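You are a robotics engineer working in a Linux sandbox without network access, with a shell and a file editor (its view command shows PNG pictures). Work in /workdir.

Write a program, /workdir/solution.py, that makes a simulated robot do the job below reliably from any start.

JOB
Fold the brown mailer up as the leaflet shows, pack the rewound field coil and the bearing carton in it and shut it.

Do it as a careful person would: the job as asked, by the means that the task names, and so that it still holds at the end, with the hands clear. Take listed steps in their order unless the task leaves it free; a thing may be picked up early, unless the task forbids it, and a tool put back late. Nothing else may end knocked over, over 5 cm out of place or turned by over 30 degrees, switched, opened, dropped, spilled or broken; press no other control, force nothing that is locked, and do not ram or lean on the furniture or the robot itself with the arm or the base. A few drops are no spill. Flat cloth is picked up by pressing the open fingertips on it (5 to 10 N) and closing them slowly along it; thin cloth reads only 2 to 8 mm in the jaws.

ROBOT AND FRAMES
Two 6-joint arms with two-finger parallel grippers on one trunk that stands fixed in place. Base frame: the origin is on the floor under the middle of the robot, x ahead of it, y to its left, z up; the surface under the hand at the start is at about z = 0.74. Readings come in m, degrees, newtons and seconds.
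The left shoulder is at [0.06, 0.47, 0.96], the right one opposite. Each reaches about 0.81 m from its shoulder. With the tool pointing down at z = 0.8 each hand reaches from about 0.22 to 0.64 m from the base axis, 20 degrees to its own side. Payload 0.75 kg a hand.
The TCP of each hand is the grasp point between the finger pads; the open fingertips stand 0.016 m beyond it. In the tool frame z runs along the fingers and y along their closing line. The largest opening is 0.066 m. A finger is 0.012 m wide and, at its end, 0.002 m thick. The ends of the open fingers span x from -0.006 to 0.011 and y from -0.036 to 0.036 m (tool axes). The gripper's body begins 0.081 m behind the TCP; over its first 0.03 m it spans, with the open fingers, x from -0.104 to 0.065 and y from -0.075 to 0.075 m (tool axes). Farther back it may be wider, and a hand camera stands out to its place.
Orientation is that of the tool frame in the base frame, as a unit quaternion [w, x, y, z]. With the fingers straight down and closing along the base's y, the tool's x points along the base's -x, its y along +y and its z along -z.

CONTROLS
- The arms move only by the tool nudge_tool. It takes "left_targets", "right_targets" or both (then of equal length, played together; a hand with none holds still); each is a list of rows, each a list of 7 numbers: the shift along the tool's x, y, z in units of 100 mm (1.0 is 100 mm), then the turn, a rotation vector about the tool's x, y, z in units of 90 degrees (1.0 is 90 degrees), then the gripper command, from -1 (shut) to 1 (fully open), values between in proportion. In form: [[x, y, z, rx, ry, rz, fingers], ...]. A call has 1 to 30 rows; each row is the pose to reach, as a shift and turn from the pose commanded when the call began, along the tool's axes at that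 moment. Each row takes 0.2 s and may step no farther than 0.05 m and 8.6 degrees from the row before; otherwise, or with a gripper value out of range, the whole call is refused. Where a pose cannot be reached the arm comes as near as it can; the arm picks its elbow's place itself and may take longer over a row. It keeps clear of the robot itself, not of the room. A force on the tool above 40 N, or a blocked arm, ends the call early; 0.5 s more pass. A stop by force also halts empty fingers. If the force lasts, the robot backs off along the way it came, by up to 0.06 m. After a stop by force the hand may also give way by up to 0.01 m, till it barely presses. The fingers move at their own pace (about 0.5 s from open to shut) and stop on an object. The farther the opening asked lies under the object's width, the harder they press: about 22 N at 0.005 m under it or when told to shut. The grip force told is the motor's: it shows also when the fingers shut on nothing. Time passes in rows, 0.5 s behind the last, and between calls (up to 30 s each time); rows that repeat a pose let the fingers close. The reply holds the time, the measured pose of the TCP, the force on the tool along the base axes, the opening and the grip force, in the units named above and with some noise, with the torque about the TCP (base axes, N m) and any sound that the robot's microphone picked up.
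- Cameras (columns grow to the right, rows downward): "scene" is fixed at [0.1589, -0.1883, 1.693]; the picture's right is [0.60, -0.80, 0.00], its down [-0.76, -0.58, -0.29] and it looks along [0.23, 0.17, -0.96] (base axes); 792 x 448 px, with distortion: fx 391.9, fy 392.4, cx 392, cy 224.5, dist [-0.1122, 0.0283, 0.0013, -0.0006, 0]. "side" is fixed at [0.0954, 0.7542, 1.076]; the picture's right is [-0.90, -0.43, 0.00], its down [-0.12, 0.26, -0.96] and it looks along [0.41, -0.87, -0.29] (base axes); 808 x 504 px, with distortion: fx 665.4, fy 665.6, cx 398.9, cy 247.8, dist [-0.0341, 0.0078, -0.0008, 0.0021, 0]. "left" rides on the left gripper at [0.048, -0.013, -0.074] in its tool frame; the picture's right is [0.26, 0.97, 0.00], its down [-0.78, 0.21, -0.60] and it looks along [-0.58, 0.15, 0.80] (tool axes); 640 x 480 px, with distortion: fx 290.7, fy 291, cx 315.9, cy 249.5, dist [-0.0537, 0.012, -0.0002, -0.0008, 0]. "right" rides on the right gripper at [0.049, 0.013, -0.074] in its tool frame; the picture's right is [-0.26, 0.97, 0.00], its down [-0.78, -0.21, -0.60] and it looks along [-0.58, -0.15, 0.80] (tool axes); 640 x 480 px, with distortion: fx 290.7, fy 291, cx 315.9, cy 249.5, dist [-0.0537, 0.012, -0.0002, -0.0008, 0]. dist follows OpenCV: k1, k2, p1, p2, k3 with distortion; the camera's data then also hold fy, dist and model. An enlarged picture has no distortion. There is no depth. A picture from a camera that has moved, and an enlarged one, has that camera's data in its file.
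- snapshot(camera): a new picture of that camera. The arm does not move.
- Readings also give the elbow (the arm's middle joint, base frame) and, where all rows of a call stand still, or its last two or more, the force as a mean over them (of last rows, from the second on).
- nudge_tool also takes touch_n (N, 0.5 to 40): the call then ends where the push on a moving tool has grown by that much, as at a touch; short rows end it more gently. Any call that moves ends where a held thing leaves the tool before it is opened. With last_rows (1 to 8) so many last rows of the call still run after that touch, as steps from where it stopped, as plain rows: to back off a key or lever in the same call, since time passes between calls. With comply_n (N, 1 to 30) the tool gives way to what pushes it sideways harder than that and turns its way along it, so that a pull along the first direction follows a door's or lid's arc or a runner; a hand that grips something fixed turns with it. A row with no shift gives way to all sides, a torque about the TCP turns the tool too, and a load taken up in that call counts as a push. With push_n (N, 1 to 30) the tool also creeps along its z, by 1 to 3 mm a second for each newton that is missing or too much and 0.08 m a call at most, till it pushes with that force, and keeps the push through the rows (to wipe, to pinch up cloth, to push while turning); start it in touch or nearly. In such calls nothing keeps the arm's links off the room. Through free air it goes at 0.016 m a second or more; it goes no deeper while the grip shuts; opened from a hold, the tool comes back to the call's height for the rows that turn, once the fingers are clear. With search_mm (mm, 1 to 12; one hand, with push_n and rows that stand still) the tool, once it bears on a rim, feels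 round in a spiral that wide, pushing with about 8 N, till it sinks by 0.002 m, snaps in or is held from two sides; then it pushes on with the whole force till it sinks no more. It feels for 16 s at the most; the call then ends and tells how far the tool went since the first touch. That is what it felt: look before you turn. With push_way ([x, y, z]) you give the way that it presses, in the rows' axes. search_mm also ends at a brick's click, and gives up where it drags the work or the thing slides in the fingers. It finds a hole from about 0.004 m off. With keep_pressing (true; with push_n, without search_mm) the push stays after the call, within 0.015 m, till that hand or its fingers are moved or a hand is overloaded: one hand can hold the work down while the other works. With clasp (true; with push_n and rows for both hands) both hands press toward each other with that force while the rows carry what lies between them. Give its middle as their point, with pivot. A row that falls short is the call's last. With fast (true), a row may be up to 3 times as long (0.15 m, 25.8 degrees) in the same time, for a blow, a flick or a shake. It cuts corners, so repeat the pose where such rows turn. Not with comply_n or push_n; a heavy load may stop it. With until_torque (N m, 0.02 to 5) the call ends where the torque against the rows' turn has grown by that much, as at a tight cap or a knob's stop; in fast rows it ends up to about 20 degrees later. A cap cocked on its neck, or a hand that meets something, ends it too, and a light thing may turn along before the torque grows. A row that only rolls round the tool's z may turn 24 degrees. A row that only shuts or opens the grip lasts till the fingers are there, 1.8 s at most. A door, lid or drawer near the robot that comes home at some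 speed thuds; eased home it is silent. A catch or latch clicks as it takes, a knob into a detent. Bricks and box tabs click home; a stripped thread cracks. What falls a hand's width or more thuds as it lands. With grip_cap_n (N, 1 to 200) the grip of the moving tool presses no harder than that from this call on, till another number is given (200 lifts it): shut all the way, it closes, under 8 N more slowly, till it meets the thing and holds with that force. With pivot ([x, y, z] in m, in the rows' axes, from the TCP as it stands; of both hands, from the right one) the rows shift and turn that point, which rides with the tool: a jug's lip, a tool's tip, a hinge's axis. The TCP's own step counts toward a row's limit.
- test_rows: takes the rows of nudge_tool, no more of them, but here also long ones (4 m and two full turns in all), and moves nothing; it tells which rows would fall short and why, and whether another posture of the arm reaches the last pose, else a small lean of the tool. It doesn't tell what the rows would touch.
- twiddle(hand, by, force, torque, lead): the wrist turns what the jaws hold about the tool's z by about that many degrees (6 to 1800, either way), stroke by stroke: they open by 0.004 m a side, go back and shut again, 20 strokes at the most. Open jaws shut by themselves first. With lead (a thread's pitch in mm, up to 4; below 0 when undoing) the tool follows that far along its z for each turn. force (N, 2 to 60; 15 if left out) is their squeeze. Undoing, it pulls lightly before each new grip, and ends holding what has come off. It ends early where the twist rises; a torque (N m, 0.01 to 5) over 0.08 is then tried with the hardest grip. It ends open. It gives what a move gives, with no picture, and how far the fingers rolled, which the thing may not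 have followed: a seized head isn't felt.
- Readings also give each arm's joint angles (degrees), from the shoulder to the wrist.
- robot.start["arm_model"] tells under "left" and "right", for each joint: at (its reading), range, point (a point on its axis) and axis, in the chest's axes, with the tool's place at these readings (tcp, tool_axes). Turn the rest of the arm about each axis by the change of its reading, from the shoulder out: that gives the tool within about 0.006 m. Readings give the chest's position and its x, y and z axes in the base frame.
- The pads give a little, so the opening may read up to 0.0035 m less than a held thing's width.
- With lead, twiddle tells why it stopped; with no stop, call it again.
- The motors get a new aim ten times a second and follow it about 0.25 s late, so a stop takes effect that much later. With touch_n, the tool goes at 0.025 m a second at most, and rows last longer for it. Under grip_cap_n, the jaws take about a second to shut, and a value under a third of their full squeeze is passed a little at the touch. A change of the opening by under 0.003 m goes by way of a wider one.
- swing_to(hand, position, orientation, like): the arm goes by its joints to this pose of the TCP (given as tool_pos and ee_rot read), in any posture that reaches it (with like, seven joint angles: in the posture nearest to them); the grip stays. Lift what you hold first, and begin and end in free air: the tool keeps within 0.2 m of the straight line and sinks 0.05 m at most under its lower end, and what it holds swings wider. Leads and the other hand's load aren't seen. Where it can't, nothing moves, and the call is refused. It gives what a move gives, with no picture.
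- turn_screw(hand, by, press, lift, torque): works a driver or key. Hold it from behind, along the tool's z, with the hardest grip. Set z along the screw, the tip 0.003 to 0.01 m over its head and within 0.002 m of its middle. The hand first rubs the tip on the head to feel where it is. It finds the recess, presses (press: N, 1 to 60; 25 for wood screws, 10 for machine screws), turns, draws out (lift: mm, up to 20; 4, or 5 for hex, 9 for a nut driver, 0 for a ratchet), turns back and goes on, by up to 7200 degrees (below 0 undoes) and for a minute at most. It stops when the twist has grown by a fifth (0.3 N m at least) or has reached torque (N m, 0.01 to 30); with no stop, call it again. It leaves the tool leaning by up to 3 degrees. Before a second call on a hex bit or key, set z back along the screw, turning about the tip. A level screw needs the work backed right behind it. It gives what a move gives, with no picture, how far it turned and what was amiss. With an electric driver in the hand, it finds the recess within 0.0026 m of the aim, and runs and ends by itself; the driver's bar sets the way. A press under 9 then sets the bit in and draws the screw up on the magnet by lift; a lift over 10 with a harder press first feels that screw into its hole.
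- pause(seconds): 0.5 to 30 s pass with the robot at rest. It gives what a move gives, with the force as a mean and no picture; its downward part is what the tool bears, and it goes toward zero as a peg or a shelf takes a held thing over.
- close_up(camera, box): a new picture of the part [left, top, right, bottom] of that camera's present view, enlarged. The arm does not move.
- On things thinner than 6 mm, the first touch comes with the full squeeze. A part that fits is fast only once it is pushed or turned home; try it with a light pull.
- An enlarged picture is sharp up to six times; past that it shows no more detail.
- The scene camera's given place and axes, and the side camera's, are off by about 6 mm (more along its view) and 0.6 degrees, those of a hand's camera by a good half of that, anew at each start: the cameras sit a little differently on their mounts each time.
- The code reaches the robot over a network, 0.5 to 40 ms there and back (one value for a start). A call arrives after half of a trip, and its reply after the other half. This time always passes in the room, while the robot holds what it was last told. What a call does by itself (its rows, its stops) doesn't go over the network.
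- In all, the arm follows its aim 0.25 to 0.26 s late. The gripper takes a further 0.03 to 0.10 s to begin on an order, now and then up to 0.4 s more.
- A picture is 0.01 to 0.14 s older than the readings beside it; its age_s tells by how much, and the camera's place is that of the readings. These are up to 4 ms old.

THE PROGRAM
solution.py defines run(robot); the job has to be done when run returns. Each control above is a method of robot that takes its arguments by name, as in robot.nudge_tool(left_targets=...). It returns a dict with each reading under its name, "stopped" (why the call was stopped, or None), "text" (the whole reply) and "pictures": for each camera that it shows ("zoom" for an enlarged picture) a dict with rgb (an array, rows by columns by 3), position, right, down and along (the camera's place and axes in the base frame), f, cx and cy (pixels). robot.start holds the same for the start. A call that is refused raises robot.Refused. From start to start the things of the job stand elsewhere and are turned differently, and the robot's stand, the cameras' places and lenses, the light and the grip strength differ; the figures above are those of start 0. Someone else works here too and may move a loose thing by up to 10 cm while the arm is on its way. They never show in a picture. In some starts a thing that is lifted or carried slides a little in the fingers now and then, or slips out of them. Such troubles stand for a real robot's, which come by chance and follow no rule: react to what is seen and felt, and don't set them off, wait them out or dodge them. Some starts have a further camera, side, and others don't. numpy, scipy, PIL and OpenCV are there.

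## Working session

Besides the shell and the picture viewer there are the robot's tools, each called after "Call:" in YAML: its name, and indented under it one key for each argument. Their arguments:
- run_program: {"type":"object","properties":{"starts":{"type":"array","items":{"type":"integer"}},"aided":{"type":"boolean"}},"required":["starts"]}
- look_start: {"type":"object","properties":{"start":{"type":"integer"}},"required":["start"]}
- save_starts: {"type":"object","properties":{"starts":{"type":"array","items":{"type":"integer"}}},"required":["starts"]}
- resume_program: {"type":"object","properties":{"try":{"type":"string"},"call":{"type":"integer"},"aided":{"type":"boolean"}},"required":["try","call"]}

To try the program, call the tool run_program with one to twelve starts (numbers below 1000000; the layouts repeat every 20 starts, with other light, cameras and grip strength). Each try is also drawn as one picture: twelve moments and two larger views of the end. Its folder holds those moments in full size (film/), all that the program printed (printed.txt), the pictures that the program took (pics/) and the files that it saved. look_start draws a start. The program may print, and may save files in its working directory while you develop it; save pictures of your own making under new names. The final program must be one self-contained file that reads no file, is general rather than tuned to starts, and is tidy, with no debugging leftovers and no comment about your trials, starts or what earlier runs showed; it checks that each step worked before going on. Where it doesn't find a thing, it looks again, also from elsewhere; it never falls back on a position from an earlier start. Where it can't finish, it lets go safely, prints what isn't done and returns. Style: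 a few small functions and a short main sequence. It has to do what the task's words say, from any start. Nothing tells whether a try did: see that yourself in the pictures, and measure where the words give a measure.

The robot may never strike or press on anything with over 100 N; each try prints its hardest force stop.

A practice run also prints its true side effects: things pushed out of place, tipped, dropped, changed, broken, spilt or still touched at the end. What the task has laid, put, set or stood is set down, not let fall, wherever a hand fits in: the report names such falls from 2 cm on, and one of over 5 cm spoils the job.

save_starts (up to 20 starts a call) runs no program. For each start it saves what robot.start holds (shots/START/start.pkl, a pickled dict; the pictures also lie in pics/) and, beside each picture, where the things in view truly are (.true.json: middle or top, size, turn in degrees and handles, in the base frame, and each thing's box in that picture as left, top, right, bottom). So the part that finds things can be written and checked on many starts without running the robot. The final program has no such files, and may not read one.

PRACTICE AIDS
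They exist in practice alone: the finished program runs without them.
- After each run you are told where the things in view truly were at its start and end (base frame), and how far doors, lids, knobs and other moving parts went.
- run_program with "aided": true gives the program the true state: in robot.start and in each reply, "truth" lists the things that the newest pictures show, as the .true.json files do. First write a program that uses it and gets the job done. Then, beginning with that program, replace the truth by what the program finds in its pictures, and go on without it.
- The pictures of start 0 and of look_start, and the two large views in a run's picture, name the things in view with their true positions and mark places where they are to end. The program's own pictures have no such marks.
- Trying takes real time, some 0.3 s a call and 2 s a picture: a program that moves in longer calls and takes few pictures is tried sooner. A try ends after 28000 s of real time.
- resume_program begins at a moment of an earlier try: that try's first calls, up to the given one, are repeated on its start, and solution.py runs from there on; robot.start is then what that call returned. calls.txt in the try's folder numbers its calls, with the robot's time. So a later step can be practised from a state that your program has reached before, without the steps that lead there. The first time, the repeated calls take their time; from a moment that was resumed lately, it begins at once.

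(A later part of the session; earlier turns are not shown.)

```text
truly, parts that move: brown mailer right inner wall turns from 90 (shut) to 0 (open) degrees: 0 at the start, 0 to 110.1 on the way, 87.4 at the end; brown mailer right wall top turns from 90 (shut) to 0 (open) degrees: 0 at the start, 0 to 98.8 on the way, 91.9 at the end; brown mailer right outer wall turns from 90 (shut) to 0 (open) degrees: -0 at the start, -0 to 90.4 on the way, 89.6 at the end; brown mailer front wall turns from 90 (shut) to 0 (open) degrees: 0 at the start, 0 to 145.2 on the way, 84.5 at the end; brown mailer right front ear turns from 90 (shut) to 0 (open) degrees: -0 at the start, -24.2 to 148.7 on the way, 89.5 at the end; brown mailer left outer wall turns from 90 (shut) to 0 (open) degrees: -0 at the start, -0 to 90.9 on the way, 89.6 at the end; brown mailer left front ear turns from 90 (shut) to 0 (open) degrees: -0 at the start, -24.2 to 149.6 on the way, 89.5 at the end; brown mailer right back ear turns from 90 (shut) to 0 (open) degrees: 0 at the start, -20.4 to 150 on the way, 89.5 at the end

start 29368: the program ran to its end; ended at 1009 s after 563 calls; force stops 0; side effects: none; picture: runs/058_start29368/film.png
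truly, at the start (base frame, m): brown mailer middle [0.327, -0.017, 0.741], turned -86.0 degrees; rewound field coil middle [0.544, -0.228, 0.748], turned -84.0 degrees; brown mailer inside top [0.331, -0.016, 0.743], turned -86.0 degrees; bearing carton middle [0.383, -0.321, 0.748], turned 1.0 degrees; brown mailer right inner wall middle [0.34, -0.21, 0.741], turned to 0.0 degrees (shut 90.0, open 0.0); brown mailer right wall top middle [0.338, -0.176, 0.741], turned to 0.0 degrees (shut 90.0, open 0.0); brown mailer right outer wall middle [0.335, -0.141, 0.741], turned to -0.0 degrees (shut 90.0, open 0.0); brown mailer right back ear middle [0.421, -0.125, 0.741], turned to 0.0 degrees (shut 90.0, open 0.0); brown mailer left front ear middle [0.232, 0.092, 0.741], turned to -0.0 degrees (shut 90.0, open 0.0); brown mailer left outer wall middle [0.318, 0.108, 0.741], turned to -0.0 degrees (shut 90.0, open 0.0); brown mailer front wall middle [0.239, -0.022, 0.741], turned to -0.0 degrees (shut 90.0, open 0.0); brown mailer left wall top middle [0.316, 0.143, 0.741], turned to 0.0 degrees (shut 90.0, open 0.0); brown mailer right front ear middle [0.248, -0.137, 0.741], turned to -0.0 degrees (shut 90.0, open 0.0); brown mailer left inner wall middle [0.314, 0.177, 0.741], turned to 0.0 degrees (shut 90.0, open 0.0); brown mailer right lid wing middle [0.508, -0.11, 0.741], turned to 0.0 degrees (shut 90.0, open 0.0); brown mailer left back ear middle [0.405, 0.104, 0.741], turned to 0.0 degrees (shut 90.0, open 0.0)
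truly, at the end (base frame, m): brown mailer middle [0.353, 0.051, 0.741], turned -88.0 degrees; rewound field coil middle [0.359, 0.085, 0.751], turned 3.0 degrees; brown mailer inside top [0.357, 0.051, 0.743], turned -88.0 degrees; bearing carton middle [0.366, 0.023, 0.751], turned -88.0 degrees; red link plug middle [0.36, 0.299, 0.762], turned -90.0 degrees; blue link plug middle [0.36, 0.345, 0.762], turned -90.0 degrees; yellow pilot lamp middle [0.42, 0.301, 0.763], turned -90.0 degrees; brown mailer left wall top middle [0.351, 0.141, 0.804], turned to 90.7 degrees (shut 90.0, open 0.0); red pilot lamp middle [0.42, 0.345, 0.763], turned -90.0 degrees; lamp block middle [0.39, 0.345, 0.747], turned -90.0 degrees; brown mailer left outer wall middle [0.351, 0.144, 0.773], turned to 89.6 degrees (shut 90.0, open 0.0); yellow link plug middle [0.36, 0.391, 0.762], turned -90.0 degrees; brown mailer left lid wing middle [0.352, 0.132, 0.779], turned to 91.0 degrees (shut 90.0, open 0.0); brown mailer left inner wall middle [0.351, 0.137, 0.773], turned to 88.7 degrees (shut 90.0, open 0.0); brown mailer left back ear middle [0.382, 0.142, 0.771], turned to 89.5 degrees (shut 90.0, open 0.0); brown mailer left front ear middle [0.316, 0.14, 0.774], turned to 89.5 degrees (shut 90.0, open 0.0)
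truly, parts that move: brown mailer right inner wall turns from 90 (shut) to 0 (open) degrees: 0 at the start, 0 to 109.7 on the way, 96 at the end; brown mailer right wall top turns from 90 (shut) to 0 (open) degrees: 0 at the start, 0 to 96 on the way, 83.4 at the end; brown mailer right outer wall turns from 90 (shut) to 0 (open) degrees: -0 at the start, -0 to 90.4 on the way, 89.6 at the end; brown mailer right back ear turns from 90 (shut) to 0 (open) degrees: 0 at the start, -27.8 to 149.5 on the way, 89.5 at the end; brown mailer left front ear turns from 90 (shut) to 0 (open) degrees: -0 at the start, -24.3 to 147.4 on the way, 89.5 at the end; brown mailer left outer wall turns from 90 (shut) to 0 (open) degrees: -0 at the start, -0 to 90.9 on the way, 89.6 at the end; brown mailer front wall turns from 90 (shut) to 0 (open) degrees: -0 at the start, -0 to 145.2 on the way, 84.2 at the end; brown mailer left wall top turns from 90 (shut) to 0 (open) degrees: 0 at the start, -0.5 to 99.7 on the way, 90.7 at the end

start 30489: the program ran to its end; ended at 1046 s after 596 calls; force stops 0; side effects: none; picture: runs/058_start30489/film.png
truly, at the start (base frame, m): brown mailer middle [0.359, 0.019, 0.741], turned -63.0 degrees; rewound field coil middle [0.416, -0.328, 0.748], turned -153.0 degrees; brown mailer inside top [0.363, 0.021, 0.743], turned -63.0 degrees; bearing carton middle [0.573, -0.227, 0.748], turned -112.0 degrees; brown mailer back wall middle [0.438, 0.059, 0.741], turned to -0.0 degrees (shut 90.0, open 0.0); brown mailer front wall middle [0.281, -0.021, 0.741], turned to 0.0 degrees (shut 90.0, open 0.0); brown mailer left outer wall middle [0.302, 0.13, 0.741], turned to -0.0 degrees (shut 90.0, open 0.0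); brown mailer left back ear middle [0.384, 0.161, 0.741], turned to 0.0 degrees (shut 90.0, open 0.0); brown mailer left front ear middle [0.23, 0.082, 0.741], turned to -0.0 degrees (shut 90.0, open 0.0); brown mailer left wall top middle [0.286, 0.161, 0.741], turned to 0.0 degrees (shut 90.0, open 0.0); brown mailer right outer wall middle [0.417, -0.092, 0.741], turned to -0.0 degrees (shut 90.0, open 0.0); brown mailer right back ear middle [0.489, -0.044, 0.741], turned to 0.0 degrees (shut 90.0, open 0.0); brown mailer right front ear middle [0.335, -0.123, 0.741], turned to -0.0 degrees (shut 90.0, open 0.0); brown mailer left inner wall middle [0.271, 0.192, 0.741], turned to 0.0 degrees (shut 90.0, open 0.0); brown mailer lid middle [0.515, 0.099, 0.741], turned to -0.0 degrees (shut 90.0, open 0.0); brown mailer right wall top middle [0.432, -0.123, 0.741], turned to 0.0 degrees (shut 90.0, open 0.0)
truly, at the end (base frame, m): brown mailer middle [0.361, 0.037, 0.741], turned -89.0 degrees; rewound field coil middle [0.37, 0.072, 0.751], turned 2.0 degrees; brown mailer inside top [0.365, 0.037, 0.743], turned -89.0 degrees; bearing carton middle [0.372, 0.009, 0.751], turned -87.0 degrees; red link plug middle [0.36, 0.299, 0.762], turned -90.0 degrees; yellow pilot lamp middle [0.42, 0.301, 0.763], turned -90.0 degrees; blue link plug middle [0.36, 0.345, 0.762], turned -90.0 degrees; red pilot lamp middle [0.42, 0.345, 0.763], turned -90.0 degrees; brown mailer left wall top middle [0.359, 0.127, 0.805], turned to 81.5 degrees (shut 90.0, open 0.0); lamp block middle [0.39, 0.345, 0.747], turned -90.0 degrees; yellow link plug middle [0.36, 0.391, 0.762], turned -90.0 degrees; brown mailer left outer wall middle [0.359, 0.13, 0.773], turned to 89.6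 degrees (shut 90.0, open 0.0); green pilot lamp middle [0.42, 0.389, 0.763], turned -90.0 degrees; brown mailer left inner wall middle [0.359, 0.123, 0.775], turned to 97.8 degrees (shut 90.0, open 0.0); brown mailer left lid wing middle [0.361, 0.118, 0.779], turned to 91.1 degrees (shut 90.0, open 0.0); brown mailer left back ear middle [0.39, 0.127, 0.771], turned to 89.5 degrees (shut 90.0, open 0.0)
truly, parts that move: brown mailer back wall turns from 90 (shut) to 0 (open) degrees: -0 at the start, -0 to 107.2 on the way, 91 at the end; brown mailer front wall turns from 90 (shut) to 0 (open) degrees: 0 at the start, 0 to 145.3 on the way, 83.5 at the end; brown mailer left outer wall turns from 90 (shut) to 0 (open) degrees: -0 at the start, -0 to 90.8 on the way, 89.6 at the end; brown mailer left back ear turns from 90 (shut) to 0 (open) degrees: 0 at the start, -29.3 to 148.8 on the way, 89.5 at the end; brown mailer left front ear turns from 90 (shut) to 0 (open) degrees: -0 at the start, -24.6 to 145.5 on the way, 89.5 at the end; brown mailer left wall top turns from 90 (shut) to 0 (open) degrees: 0 at the start, -0.4 to 98.5 on the way, 81.5 at the end; brown mailer right outer wall turns from 90 (shut) to 0 (open) degrees: -0 at the start, -0 to 90.4 on the way, 89.6 at the end; brown mailer right back ear turns from 90 (shut) to 0 (open) degrees: 0 at the start, -29.3 to 149.9 on the way, 89.5 at the end

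start 31610: the program ran to its end; ended at 1028 s after 579 calls; force stops 0; side effects: none; picture: runs/058_start31610/film.png
truly, at the start (base frame, m): brown mailer middle [0.335, 0.07, 0.741], turned -83.0 degrees; rewound field coil middle [0.321, -0.271, 0.748], turned -28.0 degrees; brown mailer inside top [0.339, 0.07, 0.743], turned -83.0 degrees; bearing carton middle [0.548, -0.238, 0.748], turned 106.0 degrees; brown mailer front wall middle [0.248, 0.06, 0.741], turned to -0.0 degrees (shut 90.0, open 0.0); brown mailer right inner wall middle [0.358, -0.123, 0.741], turned to 0.0 degrees (shut 90.0, open 0.0); brown mailer right front ear middle [0.262, -0.055, 0.741], turned to -0.0 degrees (shut 90.0, open 0.0); brown mailer right outer wall middle [0.35, -0.055, 0.741], turned to -0.0 degrees (shut 90.0, open 0.0); brown mailer left front ear middle [0.236, 0.174, 0.741], turned to -0.0 degrees (shut 90.0, open 0.0); brown mailer right wall top middle [0.354, -0.089, 0.741], turned to 0.0 degrees (shut 90.0, open 0.0); brown mailer back wall middle [0.423, 0.08, 0.741], turned to -0.0 degrees (shut 90.0, open 0.0); brown mailer left outer wall middle [0.321, 0.194, 0.741], turned to -0.0 degrees (shut 90.0, open 0.0); brown mailer right back ear middle [0.435, -0.035, 0.741], turned to 0.0 degrees (shut 90.0, open 0.0); brown mailer left wall top middle [0.317, 0.228, 0.741], turned to 0.0 degrees (shut 90.0, open 0.0); brown mailer left back ear middle [0.408, 0.194, 0.741], turned to 0.0 degrees (shut 90.0, open 0.0); brown mailer left inner wall middle [0.313, 0.262, 0.741], turned to 0.0 degrees (shut 90.0, open 0.0)
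truly, at the end (base frame, m): brown mailer middle [0.341, 0.037, 0.741], turned -83.0 degrees; rewound field coil middle [0.348, 0.072, 0.751], turned -172.0 degrees; brown mailer inside top [0.345, 0.037, 0.743], turned -83.0 degrees; bearing carton middle [0.352, 0.009, 0.751], turned -174.0 degrees; red link plug middle [0.36, 0.349, 0.762], turned -90.0 degrees; brown mailer left wall top middle [0.33, 0.126, 0.805], turned to 84.2 degrees (shut 90.0, open 0.0); yellow pilot lamp middle [0.42, 0.351, 0.763], turned -90.0 degrees; brown mailer left outer wall middle [0.33, 0.13, 0.773], turned to 89.6 degrees (shut 90.0, open 0.0); blue link plug middle [0.36, 0.395, 0.762], turned -90.0 degrees; brown mailer left back ear middle [0.361, 0.13, 0.771], turned to 89.5 degrees (shut 90.0, open 0.0); brown mailer left inner wall middle [0.331, 0.123, 0.774], turned to 95.1 degrees (shut 90.0, open 0.0); brown mailer left lid wing middle [0.332, 0.117, 0.779], turned to 92.5 degrees (shut 90.0, open 0.0); brown mailer left front ear middle [0.296, 0.122, 0.774], turned to 89.5 degrees (shut 90.0, open 0.0); red pilot lamp middle [0.42, 0.395, 0.763], turned -90.0 degrees; brown mailer right wall top middle [0.351, -0.053, 0.804], turned to 91.1 degrees (shut 90.0, open 0.0); lamp block middle [0.39, 0.395, 0.747], turned -90.0 degrees
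truly, parts that move: brown mailer front wall turns from 90 (shut) to 0 (open) degrees: -0 at the start, -0 to 146.9 on the way, 84.3 at the end; brown mailer right inner wall turns from 90 (shut) to 0 (open) degrees: 0 at the start, -0.1 to 106.7 on the way, 88.2 at the end; brown mailer right front ear turns from 90 (shut) to 0 (open) degrees: -0 at the start, -27.9 to 146.9 on the way, 89.5 at the end; brown mailer right outer wall turns from 90 (shut) to 0 (open) degrees: -0 at the start, -0 to 90.4 on the way, 89.6 at the end; brown mailer left front ear turns from 90 (shut) to 0 (open) degrees: -0 at the start, -27.9 to 148.7 on the way, 89.5 at the end; brown mailer right wall top turns from 90 (shut) to 0 (open) degrees: 0 at the start, 0 to 98.6 on the way, 91.1 at the end; brown mailer back wall turns from 90 (shut) to 0 (open) degrees: -0 at the start, -0 to 134.6 on the way, 91.1 at the end; brown mailer left outer wall turns from 90 (shut) to 0 (open) degrees: -0 at the start, -0 to 91.2 on the way, 89.6 at the end

start 32731: the program ran to its end; ended at 1047 s after 571 calls; force stops 0; side effects: none; picture: runs/058_start32731/film.png
truly, at the start (base frame, m): brown mailer middle [0.326, 0.068, 0.741], turned -72.0 degrees; rewound field coil middle [0.378, -0.264, 0.748], turned 74.0 degrees; brown mailer inside top [0.33, 0.069, 0.743], turned -72.0 degrees; bearing carton middle [0.498, -0.265, 0.748], turned -146.0 degrees; brown mailer right inner wall middle [0.385, -0.117, 0.741], turned to 0.0 degrees (shut 90.0, open 0.0); brown mailer right wall top middle [0.375, -0.084, 0.741], turned to 0.0 degrees (shut 90.0, open 0.0); brown mailer right outer wall middle [0.364, -0.051, 0.741], turned to -0.0 degrees (shut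 90.0, open 0.0); brown mailer right front ear middle [0.279, -0.068, 0.741], turned to -0.0 degrees (shut 90.0, open 0.0); brown mailer front wall middle [0.243, 0.041, 0.741], turned to 0.0 degrees (shut 90.0, open 0.0); brown mailer right back ear middle [0.444, -0.015, 0.741], turned to 0.0 degrees (shut 90.0, open 0.0); brown mailer left front ear middle [0.209, 0.151, 0.741], turned to -0.0 degrees (shut 90.0, open 0.0); brown mailer back wall middle [0.41, 0.095, 0.741], turned to -0.0 degrees (shut 90.0, open 0.0); brown mailer left outer wall middle [0.288, 0.187, 0.741], turned to -0.0 degrees (shut 90.0, open 0.0); brown mailer left wall top middle [0.277, 0.22, 0.741], turned to 0.0 degrees (shut 90.0, open 0.0); brown mailer left back ear middle [0.374, 0.204, 0.741], turned to 0.0 degrees (shut 90.0, open 0.0); brown mailer left inner wall middle [0.267, 0.253, 0.741], turned to 0.0 degrees (shut 90.0, open 0.0)
truly, at the end (base frame, m): brown mailer middle [0.345, 0.03, 0.741], turned -84.0 degrees; rewound field coil middle [0.348, 0.064, 0.751], turned 5.0 degrees; brown mailer inside top [0.349, 0.03, 0.743], turned -84.0 degrees; bearing carton middle [0.357, 0.002, 0.751], turned -84.0 degrees; yellow pilot lamp middle [0.37, 0.351, 0.763], turned -90.0 degrees; red link plug middle [0.31, 0.349, 0.762], turned -90.0 degrees; brown mailer left wall top middle [0.336, 0.12, 0.805], turned to 81.4 degrees (shut 90.0, open 0.0); red pilot lamp middle [0.37, 0.395, 0.763], turned -90.0 degrees; blue link plug middle [0.31, 0.395, 0.762], turned -90.0 degrees; brown mailer right wall top middle [0.355, -0.06, 0.804], turned to 91.7 degrees (shut 90.0, open 0.0); brown mailer left outer wall middle [0.335, 0.123, 0.773], turned to 89.6 degrees (shut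 90.0, open 0.0); lamp block middle [0.34, 0.395, 0.747], turned -90.0 degrees; brown mailer left back ear middle [0.367, 0.123, 0.771], turned to 89.5 degrees (shut 90.0, open 0.0); brown mailer left inner wall middle [0.336, 0.116, 0.775], turned to 97.8 degrees (shut 90.0, open 0.0); brown mailer left lid wing middle [0.338, 0.111, 0.779], turned to 91.8 degrees (shut 90.0, open 0.0); brown mailer left front ear middle [0.302, 0.116, 0.774], turned to 89.5 degrees (shut 90.0, open 0.0)
truly, parts that move: brown mailer right inner wall turns from 90 (shut) to 0 (open) degrees: 0 at the start, 0 to 109.4 on the way, 87.6 at the end; brown mailer right wall top turns from 90 (shut) to 0 (open) degrees: 0 at the start, 0 to 99.3 on the way, 91.7 at the end; brown mailer right outer wall turns from 90 (shut) to 0 (open) degrees: -0 at the start, -0 to 90.4 on the way, 89.6 at the end; brown mailer right front ear turns from 90 (shut) to 0 (open) degrees: -0 at the start, -25.3 to 151.3 on the way, 89.5 at the end; brown mailer front wall turns from 90 (shut) to 0 (open) degrees: 0 at the start, 0 to 145.6 on the way, 84.4 at the end; brown mailer right back ear turns from 90 (shut) to 0 (open) degrees: 0 at the start, -28 to 149.9 on the way, 89.5 at the end; brown mailer left front ear turns from 90 (shut) to 0 (open) degrees: -0 at the start, -25.3 to 148.2 on the way, 89.5 at the end; brown mailer back wall turns from 90 (shut) to 0 (open) degrees: -0 at the start, -0.1 to 148.2 on the way, 90.6 at the end

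start 33852: the program ran to its end; ended at 1037 s after 589 calls; force stops 0; side effects: none; picture: runs/058_start33852/film.png
truly, at the start (base frame, m): brown mailer middle [0.325, 0.065, 0.741], turned -58.0 degrees; rewound field coil middle [0.327, -0.199, 0.748], turned -5.0 degrees; brown mailer inside top [0.329, 0.067, 0.743], turned -58.0 degrees; bearing carton middle [0.461, -0.206, 0.748], turned 80.0 degrees; brown mailer back wall middle [0.4, 0.112, 0.741], turned to -0.0 degrees (shut 90.0, open 0.0); brown mailer left outer wall middle [0.259, 0.171, 0.741], turned to -0.0 degrees (shut 90.0, open 0.0); brown mailer left back ear middle [0.337, 0.208, 0.741], turned to 0.0 degrees (shut 90.0, open 0.0); brown mailer front wall middle [0.251, 0.018, 0.741], turned to 0.0 degrees (shut 90.0, open 0.0); brown mailer left wall top middle [0.24, 0.2, 0.741], turned to 0.0 degrees (shut 90.0, open 0.0); brown mailer lid middle [0.473, 0.158, 0.741], turned to -0.0 degrees (shut 90.0, open 0.0); brown mailer left front ear middle [0.191, 0.116, 0.741], turned to -0.0 degrees (shut 90.0, open 0.0); brown mailer right back ear middle [0.46, 0.014, 0.741], turned to 0.0 degrees (shut 90.0, open 0.0); brown mailer right outer wall middle [0.392, -0.041, 0.741], turned to -0.0 degrees (shut 90.0, open 0.0); brown mailer left lid wing middle [0.417, 0.247, 0.741], turned to 0.0 degrees (shut 90.0, open 0.0); brown mailer left inner wall middle [0.222, 0.229, 0.741], turned to 0.0 degrees (shut 90.0, open 0.0); brown mailer right front ear middle [0.313, -0.079, 0.741], turned to -0.0 degrees (shut 90.0, open 0.0)
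truly, at the end (base frame, m): brown mailer middle [0.342, 0.042, 0.741], turned -89.0 degrees; rewound field coil middle [0.35, 0.079, 0.751], turned 179.0 degrees; brown mailer inside top [0.346, 0.042, 0.743], turned -89.0 degrees; bearing carton middle [0.353, 0.013, 0.751], turned 90.0 degrees; brown mailer left wall top middle [0.34, 0.132, 0.805], turned to 81.3 degrees (shut 90.0, open 0.0); brown mailer left outer wall middle [0.34, 0.135, 0.773], turned to 89.6 degrees (shut 90.0, open 0.0); brown mailer left inner wall middle [0.34, 0.128, 0.775], turned to 98.0 degrees (shut 90.0, open 0.0); brown mailer left back ear middle [0.371, 0.133, 0.771], turned to 89.5 degrees (shut 90.0, open 0.0); yellow pilot lamp middle [0.32, 0.401, 0.763], turned -90.0 degrees; brown mailer left lid wing middle [0.341, 0.123, 0.779], turned to 92.3 degrees (shut 90.0, open 0.0); brown mailer left front ear middle [0.305, 0.131, 0.774], turned to 89.5 degrees (shut 90.0, open 0.0); red link plug middle [0.26, 0.399, 0.762], turned -90.0 degrees; brown mailer right wall top middle [0.344, -0.048, 0.805], turned to 84.5 degrees (shut 90.0, open 0.0); brown mailer right outer wall middle [0.344, -0.052, 0.773], turned to 89.6 degrees (shut 90.0, open 0.0); red pilot lamp middle [0.32, 0.445, 0.763], turned -90.0 degrees; brown mailer right front ear middle [0.309, -0.049, 0.774], turned to 89.7 degrees (shut 90.0, open 0.0)
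truly, parts that move: brown mailer back wall turns from 90 (shut) to 0 (open) degrees: -0 at the start, -0 to 148 on the way, 91.2 at the end; brown mailer left outer wall turns from 90 (shut) to 0 (open) degrees: -0 at the start, -0.1 to 90.5 on the way, 89.6 at the end; brown mailer left back ear turns from 90 (shut) to 0 (open) degrees: 0 at the start, -27.8 to 147.5 on the way, 89.5 at the end; brown mailer front wall turns from 90 (shut) to 0 (open) degrees: 0 at the start, 0 to 145.5 on the way, 83.5 at the end; brown mailer left wall top turns from 90 (shut) to 0 (open) degrees: 0 at the start, -0.5 to 98.8 on the way, 81.3 at the end; brown mailer lid turns from 90 (shut) to 0 (open) degrees: -0 at the start, -2.9 to 91.2 on the way, 91.2 at the end; brown mailer left front ear turns from 90 (shut) to 0 (open) degrees: -0 at the start, -25.1 to 149.6 on the way, 89.5 at the end; brown mailer right back ear turns from 90 (shut) to 0 (open) degrees: 0 at the start, -27.8 to 148.5 on the way, 89.5 at the end

start 34973: the program ran to its end; ended at 1022 s after 574 calls; force stops 0; side effects: none; picture: runs/058_start34973/film.png
truly, at the start (base frame, m): brown mailer middle [0.286, -0.042, 0.741], turned -57.0 degrees; rewound field coil middle [0.484, -0.219, 0.748], turned 115.0 degrees; brown mailer inside top [0.289, -0.04, 0.743], turned -57.0 degrees; bearing carton middle [0.246, -0.235, 0.748], turned 39.0 degrees; brown mailer back wall middle [0.36, 0.006, 0.741], turned to -0.0 degrees (shut 90.0, open 0.0); brown mailer lid middle [0.433, 0.053, 0.741], turned to -0.0 degrees (shut 90.0, open 0.0); brown mailer left back ear middle [0.296, 0.102, 0.741], turned to 0.0 degrees (shut 90.0, open 0.0); brown mailer right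 back ear middle [0.421, -0.091, 0.741], turned to 0.0 degrees (shut 90.0, open 0.0); brown mailer left lid wing middle [0.376, 0.141, 0.741], turned to 0.0 degrees (shut 90.0, open 0.0); brown mailer left outer wall middle [0.218, 0.063, 0.741], turned to -0.0 degrees (shut 90.0, open 0.0); brown mailer right lid wing middle [0.49, -0.035, 0.741], turned to 0.0 degrees (shut 90.0, open 0.0); brown mailer right outer wall middle [0.354, -0.147, 0.741], turned to -0.0 degrees (shut 90.0, open 0.0); brown mailer tuck flap middle [0.502, 0.098, 0.741], turned to -0.0 degrees (shut 90.0, open 0.0); brown mailer left wall top middle [0.199, 0.093, 0.741], turned to 0.0 degrees (shut 90.0, open 0.0); brown mailer front wall middle [0.212, -0.089, 0.741], turned to 0.0 degrees (shut 90.0, open 0.0); brown mailer right wall top middle [0.373, -0.176, 0.741], turned to 0.0 degrees (shut 90.0, open 0.0)
truly, at the end (base frame, m): brown mailer middle [0.361, 0.046, 0.741], turned -86.0 degrees; rewound field coil middle [0.368, 0.083, 0.751], turned 0.0 degrees; brown mailer inside top [0.365, 0.047, 0.743], turned -86.0 degrees; bearing carton middle [0.374, 0.019, 0.751], turned -176.0 degrees; yellow pilot lamp middle [0.32, 0.351, 0.763], turned -90.0 degrees; brown mailer left wall top middle [0.355, 0.136, 0.805], turned to 84.4 degrees (shut 90.0, open 0.0); brown mailer left outer wall middle [0.355, 0.14, 0.773], turned to 89.6 degrees (shut 90.0, open 0.0); red link plug middle [0.26, 0.349, 0.762], turned -90.0 degrees; red pilot lamp middle [0.32, 0.395, 0.763], turned -90.0 degrees; brown mailer left inner wall middle [0.356, 0.133, 0.774], turned to 94.9 degrees (shut 90.0, open 0.0); brown mailer left lid wing middle [0.357, 0.128, 0.779], turned to 90.5 degrees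 (shut 90.0, open 0.0); brown mailer left back ear middle [0.386, 0.138, 0.771], turned to 89.5 degrees (shut 90.0, open 0.0); brown mailer left front ear middle [0.32, 0.134, 0.774], turned to 89.5 degrees (shut 90.0, open 0.0); blue link plug middle [0.26, 0.395, 0.762], turned -90.0 degrees; brown mailer right wall top middle [0.367, -0.044, 0.805], turned to 83.3 degrees (shut 90.0, open 0.0); lamp block middle [0.29, 0.395, 0.747], turned -90.0 degrees
truly, parts that move: brown mailer back wall turns from 90 (shut) to 0 (open) degrees: -0 at the start, -0 to 142.3 on the way, 91.1 at the end; brown mailer lid turns from 90 (shut) to 0 (open) degrees: -0 at the start, -3.1 to 91.3 on the way, 91.3 at the end; brown mailer left back ear turns from 90 (shut) to 0 (open) degrees: 0 at the start, -27.8 to 149.8 on the way, 89.5 at the end; brown mailer right back ear turns from 90 (shut) to 0 (open) degrees: 0 at the start, -27.8 to 151 on the way, 89.5 at the end; brown mailer left lid wing turns from 90 (shut) to 0 (open) degrees: 0 at the start, 0 to 172 on the way, 90.5 at the end; brown mailer left outer wall turns from 90 (shut) to 0 (open) degrees: -0 at the start, -0 to 90.5 on the way, 89.6 at the end; brown mailer right lid wing turns from 90 (shut) to 0 (open) degrees: 0 at the start, 0 to 172 on the way, 97.7 at the end; brown mailer right outer wall turns from 90 (shut) to 0 (open) degrees: -0 at the start, -0 to 90.4 on the way, 89.6 at the end

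start 36094: the program ran to its end; ended at 1053 s after 589 calls; force stops 0; side effects: none; picture: runs/058_start36094/film.png
truly, at the start (base frame, m): brown mailer middle [0.341, 0.061, 0.741], turned -69.0 degrees; rewound field coil middle [0.521, -0.225, 0.748], turned -3.0 degrees; brown mailer inside top [0.345, 0.062, 0.743], turned -69.0 degrees; bearing carton middle [0.347, -0.245, 0.748], turned -27.0 degrees; brown mailer right inner wall middle [0.411, -0.12, 0.741], turned to 0.0 degrees (shut 90.0, open 0.0); brown mailer right wall top middle [0.399, -0.088, 0.741], turned to 0.0 degrees (shut 90.0, open 0.0); brown mailer right front ear middle [0.302, -0.078, 0.741], turned to -0.0 degrees (shut 90.0, open 0.0); brown mailer right outer wall middle [0.386, -0.056, 0.741], turned to -0.0 degrees (shut 90.0, open 0.0); brown mailer right back ear middle [0.463, -0.015, 0.741], turned to 0.0 degrees (shut 90.0, open 0.0); brown mailer left front ear middle [0.218, 0.136, 0.741], turned to -0.0 degrees (shut 90.0, open 0.0); brown mailer front wall middle [0.259, 0.029, 0.741], turned to 0.0 degrees (shut 90.0, open 0.0); brown mailer left outer wall middle [0.295, 0.177, 0.741], turned to -0.0 degrees (shut 90.0, open 0.0); brown mailer left wall top middle [0.283, 0.21, 0.741], turned to 0.0 degrees (shut 90.0, open 0.0); brown mailer left inner wall middle [0.27, 0.242, 0.741], turned to 0.0 degrees (shut 90.0, open 0.0); brown mailer left back ear middle [0.38, 0.199, 0.741], turned to 0.0 degrees (shut 90.0, open 0.0); brown mailer back wall middle [0.423, 0.093, 0.741], turned to -0.0 degrees (shut 90.0, open 0.0)
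truly, at the end (base frame, m): brown mailer middle [0.344, 0.04, 0.741], turned -85.0 degrees; rewound field coil middle [0.35, 0.077, 0.751], turned 6.0 degrees; brown mailer inside top [0.348, 0.04, 0.743], turned -85.0 degrees; bearing carton middle [0.356, 0.011, 0.751], turned -85.0 degrees; yellow pilot lamp middle [0.37, 0.351, 0.763], turned -90.0 degrees; red link plug middle [0.31, 0.349, 0.762], turned -90.0 degrees; brown mailer left wall top middle [0.336, 0.13, 0.805], turned to 83.3 degrees (shut 90.0, open 0.0); red pilot lamp middle [0.37, 0.395, 0.763], turned -90.0 degrees; blue link plug middle [0.31, 0.395, 0.762], turned -90.0 degrees; brown mailer left outer wall middle [0.335, 0.133, 0.773], turned to 89.6 degrees (shut 90.0, open 0.0); lamp block middle [0.34, 0.395, 0.747], turned -90.0 degrees; brown mailer left back ear middle [0.366, 0.133, 0.771], turned to 89.5 degrees (shut 90.0, open 0.0); brown mailer left inner wall middle [0.336, 0.126, 0.774], turned to 96.0 degrees (shut 90.0, open 0.0); brown mailer left lid wing middle [0.338, 0.121, 0.779], turned to 92.1 degrees (shut 90.0, open 0.0); brown mailer left front ear middle [0.301, 0.127, 0.774], turned to 89.5 degrees (shut 90.0, open 0.0); brown mailer right wall top middle [0.352, -0.05, 0.805], turned to 81.4 degrees (shut 90.0, open 0.0)
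truly, parts that move: brown mailer right inner wall turns from 90 (shut) to 0 (open) degrees: 0 at the start, -0.1 to 107.1 on the way, 97.9 at the end; brown mailer right wall top turns from 90 (shut) to 0 (open) degrees: 0 at the start, 0 to 98.8 on the way, 81.4 at the end; brown mailer right front ear turns from 90 (shut) to 0 (open) degrees: -0 at the start, -26.2 to 149.5 on the way, 89.5 at the end; brown mailer right outer wall turns from 90 (shut) to 0 (open) degrees: -0 at the start, -0 to 90.4 on the way, 89.6 at the end; brown mailer right back ear turns from 90 (shut) to 0 (open) degrees: 0 at the start, -13.3 to 145.2 on the way, 89.7 at the end; brown mailer left front ear turns from 90 (shut) to 0 (open) degrees: -0 at the start, -26.2 to 150.1 on the way, 89.5 at the end; brown mailer front wall turns from 90 (shut) to 0 (open) degrees: 0 at the start, 0 to 145.9 on the way, 83.4 at the end; brown mailer left outer wall turns from 90 (shut) to 0 (open) degrees: -0 at the start, -0 to 91.2 on the way, 89.6 at the end

start 37215: the program ran to its end; ended at 1043 s after 580 calls; force stops 0; side effects: none; picture: runs/058_start37215/film.png
truly, at the start (base frame, m): brown mailer middle [0.278, 0.011, 0.741], turned -90.0 degrees; rewound field coil middle [0.442, -0.24, 0.748], turned 140.0 degrees; brown mailer inside top [0.282, 0.011, 0.743], turned -90.0 degrees; bearing carton middle [0.226, -0.24, 0.748], turned 171.0 degrees; brown mailer right inner wall middle [0.276, -0.183, 0.741], turned to 0.0 degrees (shut 90.0, open 0.0); brown mailer left outer wall middle [0.279, 0.136, 0.741], turned to -0.0 degrees (shut 90.0, open 0.0); brown mailer back wall middle [0.366, 0.01, 0.741], turned to -0.0 degrees (shut 90.0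, open 0.0); brown mailer left back ear middle [0.365, 0.125, 0.741], turned to 0.0 degrees (shut 90.0, open 0.0); brown mailer front wall middle [0.19, 0.011, 0.741], turned to -0.0 degrees (shut 90.0, open 0.0); brown mailer left wall top middle [0.279, 0.171, 0.741], turned to 0.0 degrees (shut 90.0, open 0.0); brown mailer left front ear middle [0.192, 0.126, 0.741], turned to -0.0 degrees (shut 90.0, open 0.0); brown mailer right wall top middle [0.277, -0.149, 0.741], turned to -0.0 degrees (shut 90.0, open 0.0); brown mailer left inner wall middle [0.279, 0.205, 0.741], turned to 0.0 degrees (shut 90.0, open 0.0); brown mailer right outer wall middle [0.277, -0.114, 0.741], turned to -0.0 degrees (shut 90.0, open 0.0); brown mailer lid middle [0.452, 0.009, 0.741], turned to -0.0 degrees (shut 90.0, open 0.0); brown mailer right back ear middle [0.364, -0.105, 0.741], turned to -0.0 degrees (shut 90.0, open 0.0)
truly, at the end (base frame, m): brown mailer middle [0.355, 0.037, 0.741], turned -90.0 degrees; rewound field coil middle [0.362, 0.07, 0.751], turned -179.0 degrees; brown mailer inside top [0.359, 0.037, 0.743], turned -90.0 degrees; bearing carton middle [0.361, 0.008, 0.751], turned -1.0 degrees; yellow pilot lamp middle [0.32, 0.351, 0.763], turned -90.0 degrees; brown mailer left wall top middle [0.355, 0.127, 0.805], turned to 80.8 degrees (shut 90.0, open 0.0); red link plug middle [0.26, 0.349, 0.762], turned -90.0 degrees; red pilot lamp middle [0.32, 0.395, 0.763], turned -90.0 degrees; brown mailer left outer wall middle [0.355, 0.13, 0.773], turned to 89.6 degrees (shut 90.0, open 0.0); brown mailer left inner wall middle [0.355, 0.123, 0.775], turned to 98.4 degrees (shut 90.0, open 0.0); brown mailer left front ear middle [0.32, 0.127, 0.774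], turned to 89.5 degrees (shut 90.0, open 0.0); brown mailer left lid wing middle [0.356, 0.118, 0.779], turned to 91.9 degrees (shut 90.0, open 0.0); brown mailer left back ear middle [0.386, 0.127, 0.771], turned to 89.5 degrees (shut 90.0, open 0.0); brown mailer right wall top middle [0.354, -0.054, 0.805], turned to 86.0 degrees (shut 90.0, open 0.0); blue link plug middle [0.26, 0.395, 0.762], turned -90.0 degrees; lamp block middle [0.29, 0.395, 0.747], turned -90.0 degrees
truly, parts that move: brown mailer right inner wall turns from 90 (shut) to 0 (open) degrees: 0 at the start, 0 to 105.8 on the way, 93.4 at the end; brown mailer left outer wall turns from 90 (shut) to 0 (open) degrees: -0 at the start, -0 to 90.5 on the way, 89.6 at the end; brown mailer back wall turns from 90 (shut) to 0 (open) degrees: -0 at the start, -0.1 to 148.6 on the way, 91.2 at the end; brown mailer left back ear turns from 90 (shut) to 0 (open) degrees: 0 at the start, -30 to 147.3 on the way, 89.5 at the end; brown mailer front wall turns from 90 (shut) to 0 (open) degrees: -0 at the start, -0 to 143.8 on the way, 83.7 at the end; brown mailer left wall top turns from 90 (shut) to 0 (open) degrees: 0 at the start, -0.4 to 99 on the way, 80.8 at the end; brown mailer left front ear turns from 90 (shut) to 0 (open) degrees: -0 at the start, -20.5 to 148.3 on the way, 89.5 at the end; brown mailer right wall top turns from 90 (shut) to 0 (open) degrees: -0 at the start, -0 to 99.6 on the way, 86 at the end

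start 38336: the program ran to its end; ended at 1083 s after 597 calls; force stops 0; side effects: none; picture: runs/058_start38336/film.png
truly, at the start (base frame, m): brown mailer middle [0.361, 0.065, 0.741], turned -76.0 degrees; rewound field coil middle [0.349, -0.248, 0.748], turned -16.0 degrees; brown mailer inside top [0.365, 0.066, 0.743], turned -76.0 degrees; bearing carton middle [0.624, -0.226, 0.748], turned 38.0 degrees; brown mailer front wall middle [0.276, 0.043, 0.741], turned to 0.0 degrees (shut 90.0, open 0.0); brown mailer right inner wall middle [0.41, -0.123, 0.741], turned to 0.0 degrees (shut 90.0, open 0.0); brown mailer right wall top middle [0.401, -0.09, 0.741], turned to 0.0 degrees (shut 90.0, open 0.0); brown mailer left front ear middle [0.249, 0.155, 0.741], turned to -0.0 degrees (shut 90.0, open 0.0); brown mailer right front ear middle [0.306, -0.068, 0.741], turned to -0.0 degrees (shut 90.0, open 0.0); brown mailer right outer wall middle [0.393, -0.056, 0.741], turned to -0.0 degrees (shut 90.0, open 0.0); brown mailer left outer wall middle [0.33, 0.186, 0.741], turned to -0.0 degrees (shut 90.0, open 0.0); brown mailer back wall middle [0.447, 0.087, 0.741], turned to -0.0 degrees (shut 90.0, open 0.0); brown mailer left wall top middle [0.321, 0.22, 0.741], turned to 0.0 degrees (shut 90.0, open 0.0); brown mailer left back ear middle [0.416, 0.198, 0.741], turned to 0.0 degrees (shut 90.0, open 0.0); brown mailer left inner wall middle [0.313, 0.253, 0.741], turned to 0.0 degrees (shut 90.0, open 0.0); brown mailer right back ear middle [0.474, -0.025, 0.741], turned to 0.0 degrees (shut 90.0, open 0.0)
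truly, at the end (base frame, m): brown mailer middle [0.346, 0.038, 0.741], turned -85.0 degrees; rewound field coil middle [0.352, 0.077, 0.751], turned -174.0 degrees; brown mailer inside top [0.35, 0.038, 0.743], turned -85.0 degrees; bearing carton middle [0.356, 0.008, 0.751], turned 5.0 degrees; yellow pilot lamp middle [0.37, 0.351, 0.763], turned -90.0 degrees; red link plug middle [0.31, 0.349, 0.762], turned -90.0 degrees; brown mailer left wall top middle [0.338, 0.128, 0.805], turned to 81.0 degrees (shut 90.0, open 0.0); red pilot lamp middle [0.37, 0.395, 0.763], turned -90.0 degrees; blue link plug middle [0.31, 0.395, 0.762], turned -90.0 degrees; brown mailer left outer wall middle [0.338, 0.131, 0.773], turned to 89.6 degrees (shut 90.0, open 0.0); brown mailer left back ear middle [0.369, 0.13, 0.771], turned to 89.5 degrees (shut 90.0, open 0.0); brown mailer left inner wall middle [0.338, 0.124, 0.775], turned to 98.2 degrees (shut 90.0, open 0.0); brown mailer left lid wing middle [0.34, 0.119, 0.779], turned to 90.3 degrees (shut 90.0, open 0.0); lamp block middle [0.34, 0.395, 0.747], turned -90.0 degrees; brown mailer left front ear middle [0.303, 0.124, 0.774], turned to 89.5 degrees (shut 90.0, open 0.0); brown mailer right wall top middle [0.354, -0.052, 0.805], turned to 82.8 degrees (shut 90.0, open 0.0)
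truly, parts that move: brown mailer front wall turns from 90 (shut) to 0 (open) degrees: 0 at the start, 0 to 145.6 on the way, 83.3 at the end; brown mailer right inner wall turns from 90 (shut) to 0 (open) degrees: 0 at the start, 0 to 110.7 on the way, 96.5 at the end; brown mailer right wall top turns from 90 (shut) to 0 (open) degrees: 0 at the start, 0 to 98.1 on the way, 82.8 at the end; brown mailer left front ear turns from 90 (shut) to 0 (open) degrees: -0 at the start, -25.3 to 150.1 on the way, 89.5 at the end; brown mailer right front ear turns from 90 (shut) to 0 (open) degrees: -0 at the start, -25.3 to 149.8 on the way, 89.8 at the end; brown mailer right outer wall turns from 90 (shut) to 0 (open) degrees: -0 at the start, -0 to 90.4 on the way, 89.6 at the end; brown mailer left outer wall turns from 90 (shut) to 0 (open) degrees: -0 at the start, -0 to 91 on the way, 89.6 at the end; brown mailer back wall turns from 90 (shut) to 0 (open) degrees: -0 at the start, -0.2 to 142.2 on the way, 91.1 at the end
```

```bash
cd /workdir && export OMP_NUM_THREADS=1 OPENBLAS_NUM_THREADS=1 && cp solution.py old/solution_058.py && python3 tmp/ends.py 'runs/058_*'; wc -c runs/058_*/printed.txt | tail -13; cat tmp/seg.py; cat tmp/ends.py
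```

```text
0 runs/058_start26002/printed.txt
0 runs/058_start27124/printed.txt
0 runs/058_start28247/printed.txt
0 runs/058_start29368/printed.txt
0 runs/058_start30489/printed.txt
0 runs/058_start31610/printed.txt
0 runs/058_start32731/printed.txt
0 runs/058_start33852/printed.txt
0 runs/058_start34973/printed.txt
0 runs/058_start36094/printed.txt
0 runs/058_start37215/printed.txt
0 runs/058_start38336/printed.txt
0 total
import sys,glob,os,re,json,numpy as np
from PIL import Image,ImageDraw
d=sys.argv[1]; a,b=map(int,sys.argv[2:4])
L=[l.split() for l in open(d+'/calls.txt') if l[0].isdigit()]; snaps=[(int(l[0]),float(l[1])) for l in L if l[3]=='snapshot']
fs=sorted(glob.glob(d+'/pics/*.png'),key=lambda f:int(os.path.basename(f).split('_')[0])); fs=[f for f in fs if not os.path.basename(f).startswith('000')]
print(len(snaps),len(fs)); assert len(snaps)==len(fs)
sel=[(n,t,f) for (n,t),f in zip(snaps,fs) if a<=n<=b and 'right' in f and json.load(open(f[:-3]+'json'))['position'][2]<1.03]
W,H=320,240; cols=4; M=Image.new('RGB',(W*cols,H*((len(sel)+cols-1)//cols)))
for k,(n,t,f) in enumerate(sel):
    im=Image.open(f).convert('RGB').resize((W,H)); ImageDraw.Draw(im).text((3,3),f'{n} t{t}',fill='red'); M.paste(im,(W*(k%cols),H*(k//cols)))
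M.save(sys.argv[4])
import sys,glob,os,json,numpy as np
from PIL import Image,ImageDraw
ds=sorted(glob.glob(sys.argv[1]),key=lambda d:int(d.split('start')[1])); W,H=320,240; cols=4
M=Image.new('RGB',(W*cols,H*((len(ds)+cols-1)//cols)))
for k,d in enumerate(ds):
    fs=sorted(glob.glob(d+'/pics/*_right.png'),key=lambda f:int(os.path.basename(f).split('_')[0]))
    f=[f for f in fs if json.load(open(f[:-3]+'json'))['position'][2]>1.03][-1]; c=json.load(open(f[:-3]+'json'))
    p=np.array([.35,.04,.785])-c['position']; x,y,z=[p@c[a] for a in('right','down','along')]; u,v=c['cx']+c['f']*x/z,c['cy']+c['f']*y/z
    im=Image.open(f).convert('RGB').crop((int(u-120),int(v-90),int(u+120),int(v+90))).resize((W,H),Image.LANCZOS); ImageDraw.Draw(im).text((3,3),d.split('start')[1],fill='yellow'); M.paste(im,(W*(k%cols),H*(k//cols)))
M.save('tmp/a.png')
```

View /workdir/tmp/a.png

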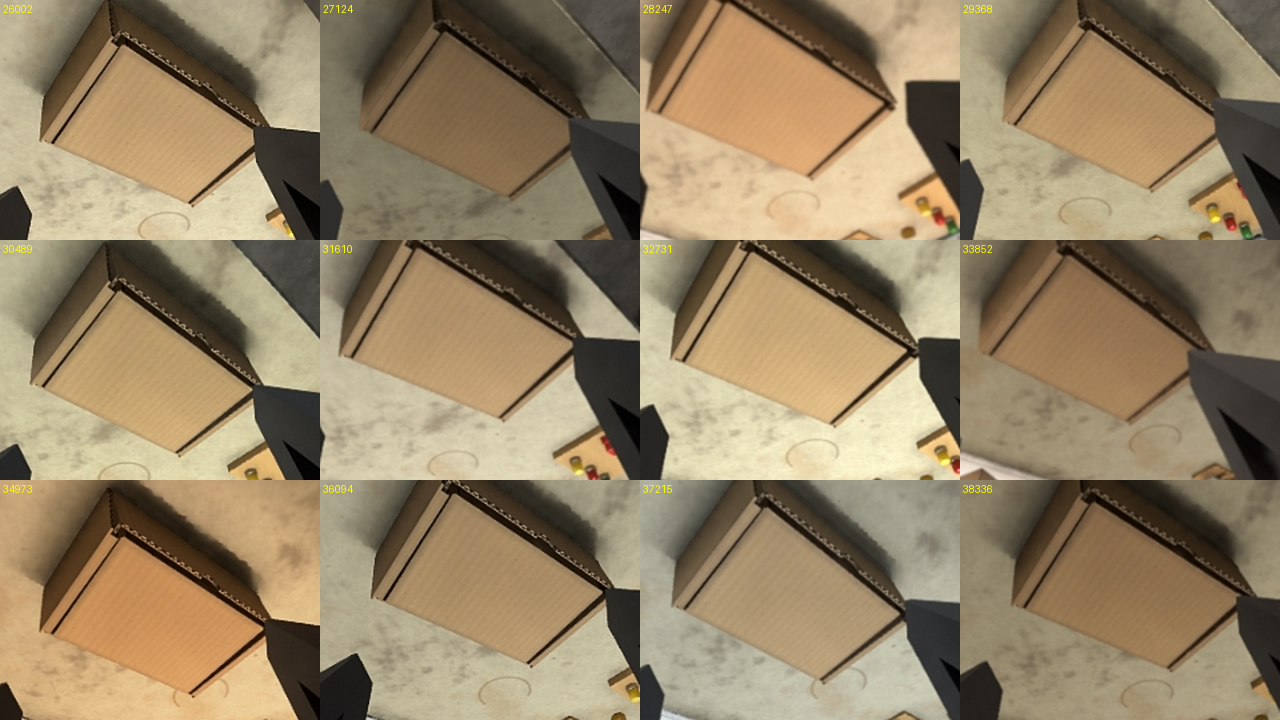

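```bash
cd /workdir && export OMP_NUM_THREADS=1 OPENBLAS_NUM_THREADS=1 && cat > tmp/segs.py <<'E'
import sys,glob
for d in sorted(glob.glob(sys.argv[1])):
    L=[l.split() for l in open(d+'/calls.txt') if l[0].isdigit()]
    s=''.join({'snapshot':'S','pause':'P','nudge_tool':'n'}[l[3]] for l in L)
    i=s.rfind('SSnSSn',0,45)+6; out=[]
    while True:
        j=s.find('SSnSSn',i)
        if j<0: break
        seg=s[i:j]; out.append(f"{i+1}:{len(seg)}{'P'*seg.count('P')}{'s'*seg.count('S') if seg.count('S')!=1 else ''}"); i=j+6
    print(d.split('start')[1],len(out),' '.join(out))
E
python3 tmp/segs.py 'runs/058_*'
```

```text
26002 21 35:6 47:6 59:6 71:15P 92:18P 116:10 132:24P 162:17P 185:10 201:22PP 229:22PP 257:20 283:36 325:20 351:36 393:18sss 417:17sss 440:18 464:23 493:24P 523:28P
27124 23 35:6 47:6 59:6 71:6 83:15P 104:18P 128:10 144:24P 174:17P 197:10 213:22PP 241:22PP 269:20 295:36 337:20 363:37 406:21sss 433:19sss 458:20 484:24 514:10 530:24P 560:30P
28247 21 35:6 47:6 59:6 71:16P 93:19P 118:11 135:24P 165:17P 188:10 204:22PP 232:22PP 260:20 286:36 328:20 354:36 396:19sss 421:21sss 448:19 473:23 502:24P 532:26P
29368 20 35:6 47:6 59:15P 80:20P 106:12 124:25P 155:17P 178:10 194:22PP 222:22PP 250:20 276:36 318:20 344:36 386:21sss 413:18sss 437:19 462:24 492:24P 522:36P
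30489 22 35:6 47:6 59:6 71:16P 93:18P 117:11 134:26P 166:17P 189:10 205:22PP 233:22PP 261:22 289:37 332:21 359:37 402:22sss 430:19sss 455:22 483:24 513:10 529:25P 560:31P
31610 21 35:6 47:6 59:15P 80:19P 105:10 121:25P 152:17P 175:10 191:22PP 219:22PP 247:22 275:36 317:21 344:38 388:10 404:20sss 430:20sss 456:22 484:23 513:24P 543:31P
32731 21 35:6 47:6 59:6 71:15P 92:18P 116:10 132:24P 162:17P 185:10 201:22PP 229:22PP 257:20 283:36 325:22 353:36 395:22sss 423:21sss 450:19 475:26 507:24P 537:29P
33852 22 35:6 47:6 59:6 71:15P 92:19P 117:10 133:25P 164:17P 187:12 205:22PP 233:22PP 261:20 287:38 331:20 357:10 373:36 415:19sss 440:19sss 465:19 490:24 520:24P 550:34P
34973 22 35:6 47:6 59:6 71:6 83:15P 104:19P 129:10 145:24P 175:17P 198:10 214:22PP 242:22PP 270:20 296:36 338:20 364:36 406:18sss 430:18sss 454:18 478:24 508:24P 538:31P
36094 22 35:6 47:6 59:6 71:15P 92:19P 117:12 135:24P 165:17P 188:11 205:22PP 233:22PP 261:20 287:38 331:20 357:37 400:21sss 427:20sss 453:20 479:25 510:10 526:25P 557:27P
37215 22 35:6 47:6 59:15P 80:6 92:16P 114:19P 139:10 155:24P 185:17P 208:11 225:22PP 253:22PP 281:20 307:36 349:21 376:38 420:18sss 444:17sss 467:18 491:23 520:25P 551:24P
38336 23 35:6 47:6 59:6 71:14P 91:16P 113:18P 137:10 153:25P 184:17P 207:10 223:22PP 251:22PP 279:20 305:36 347:20 373:36 415:11 432:18sss 456:20sss 482:19 507:23 536:24P 566:26P
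```

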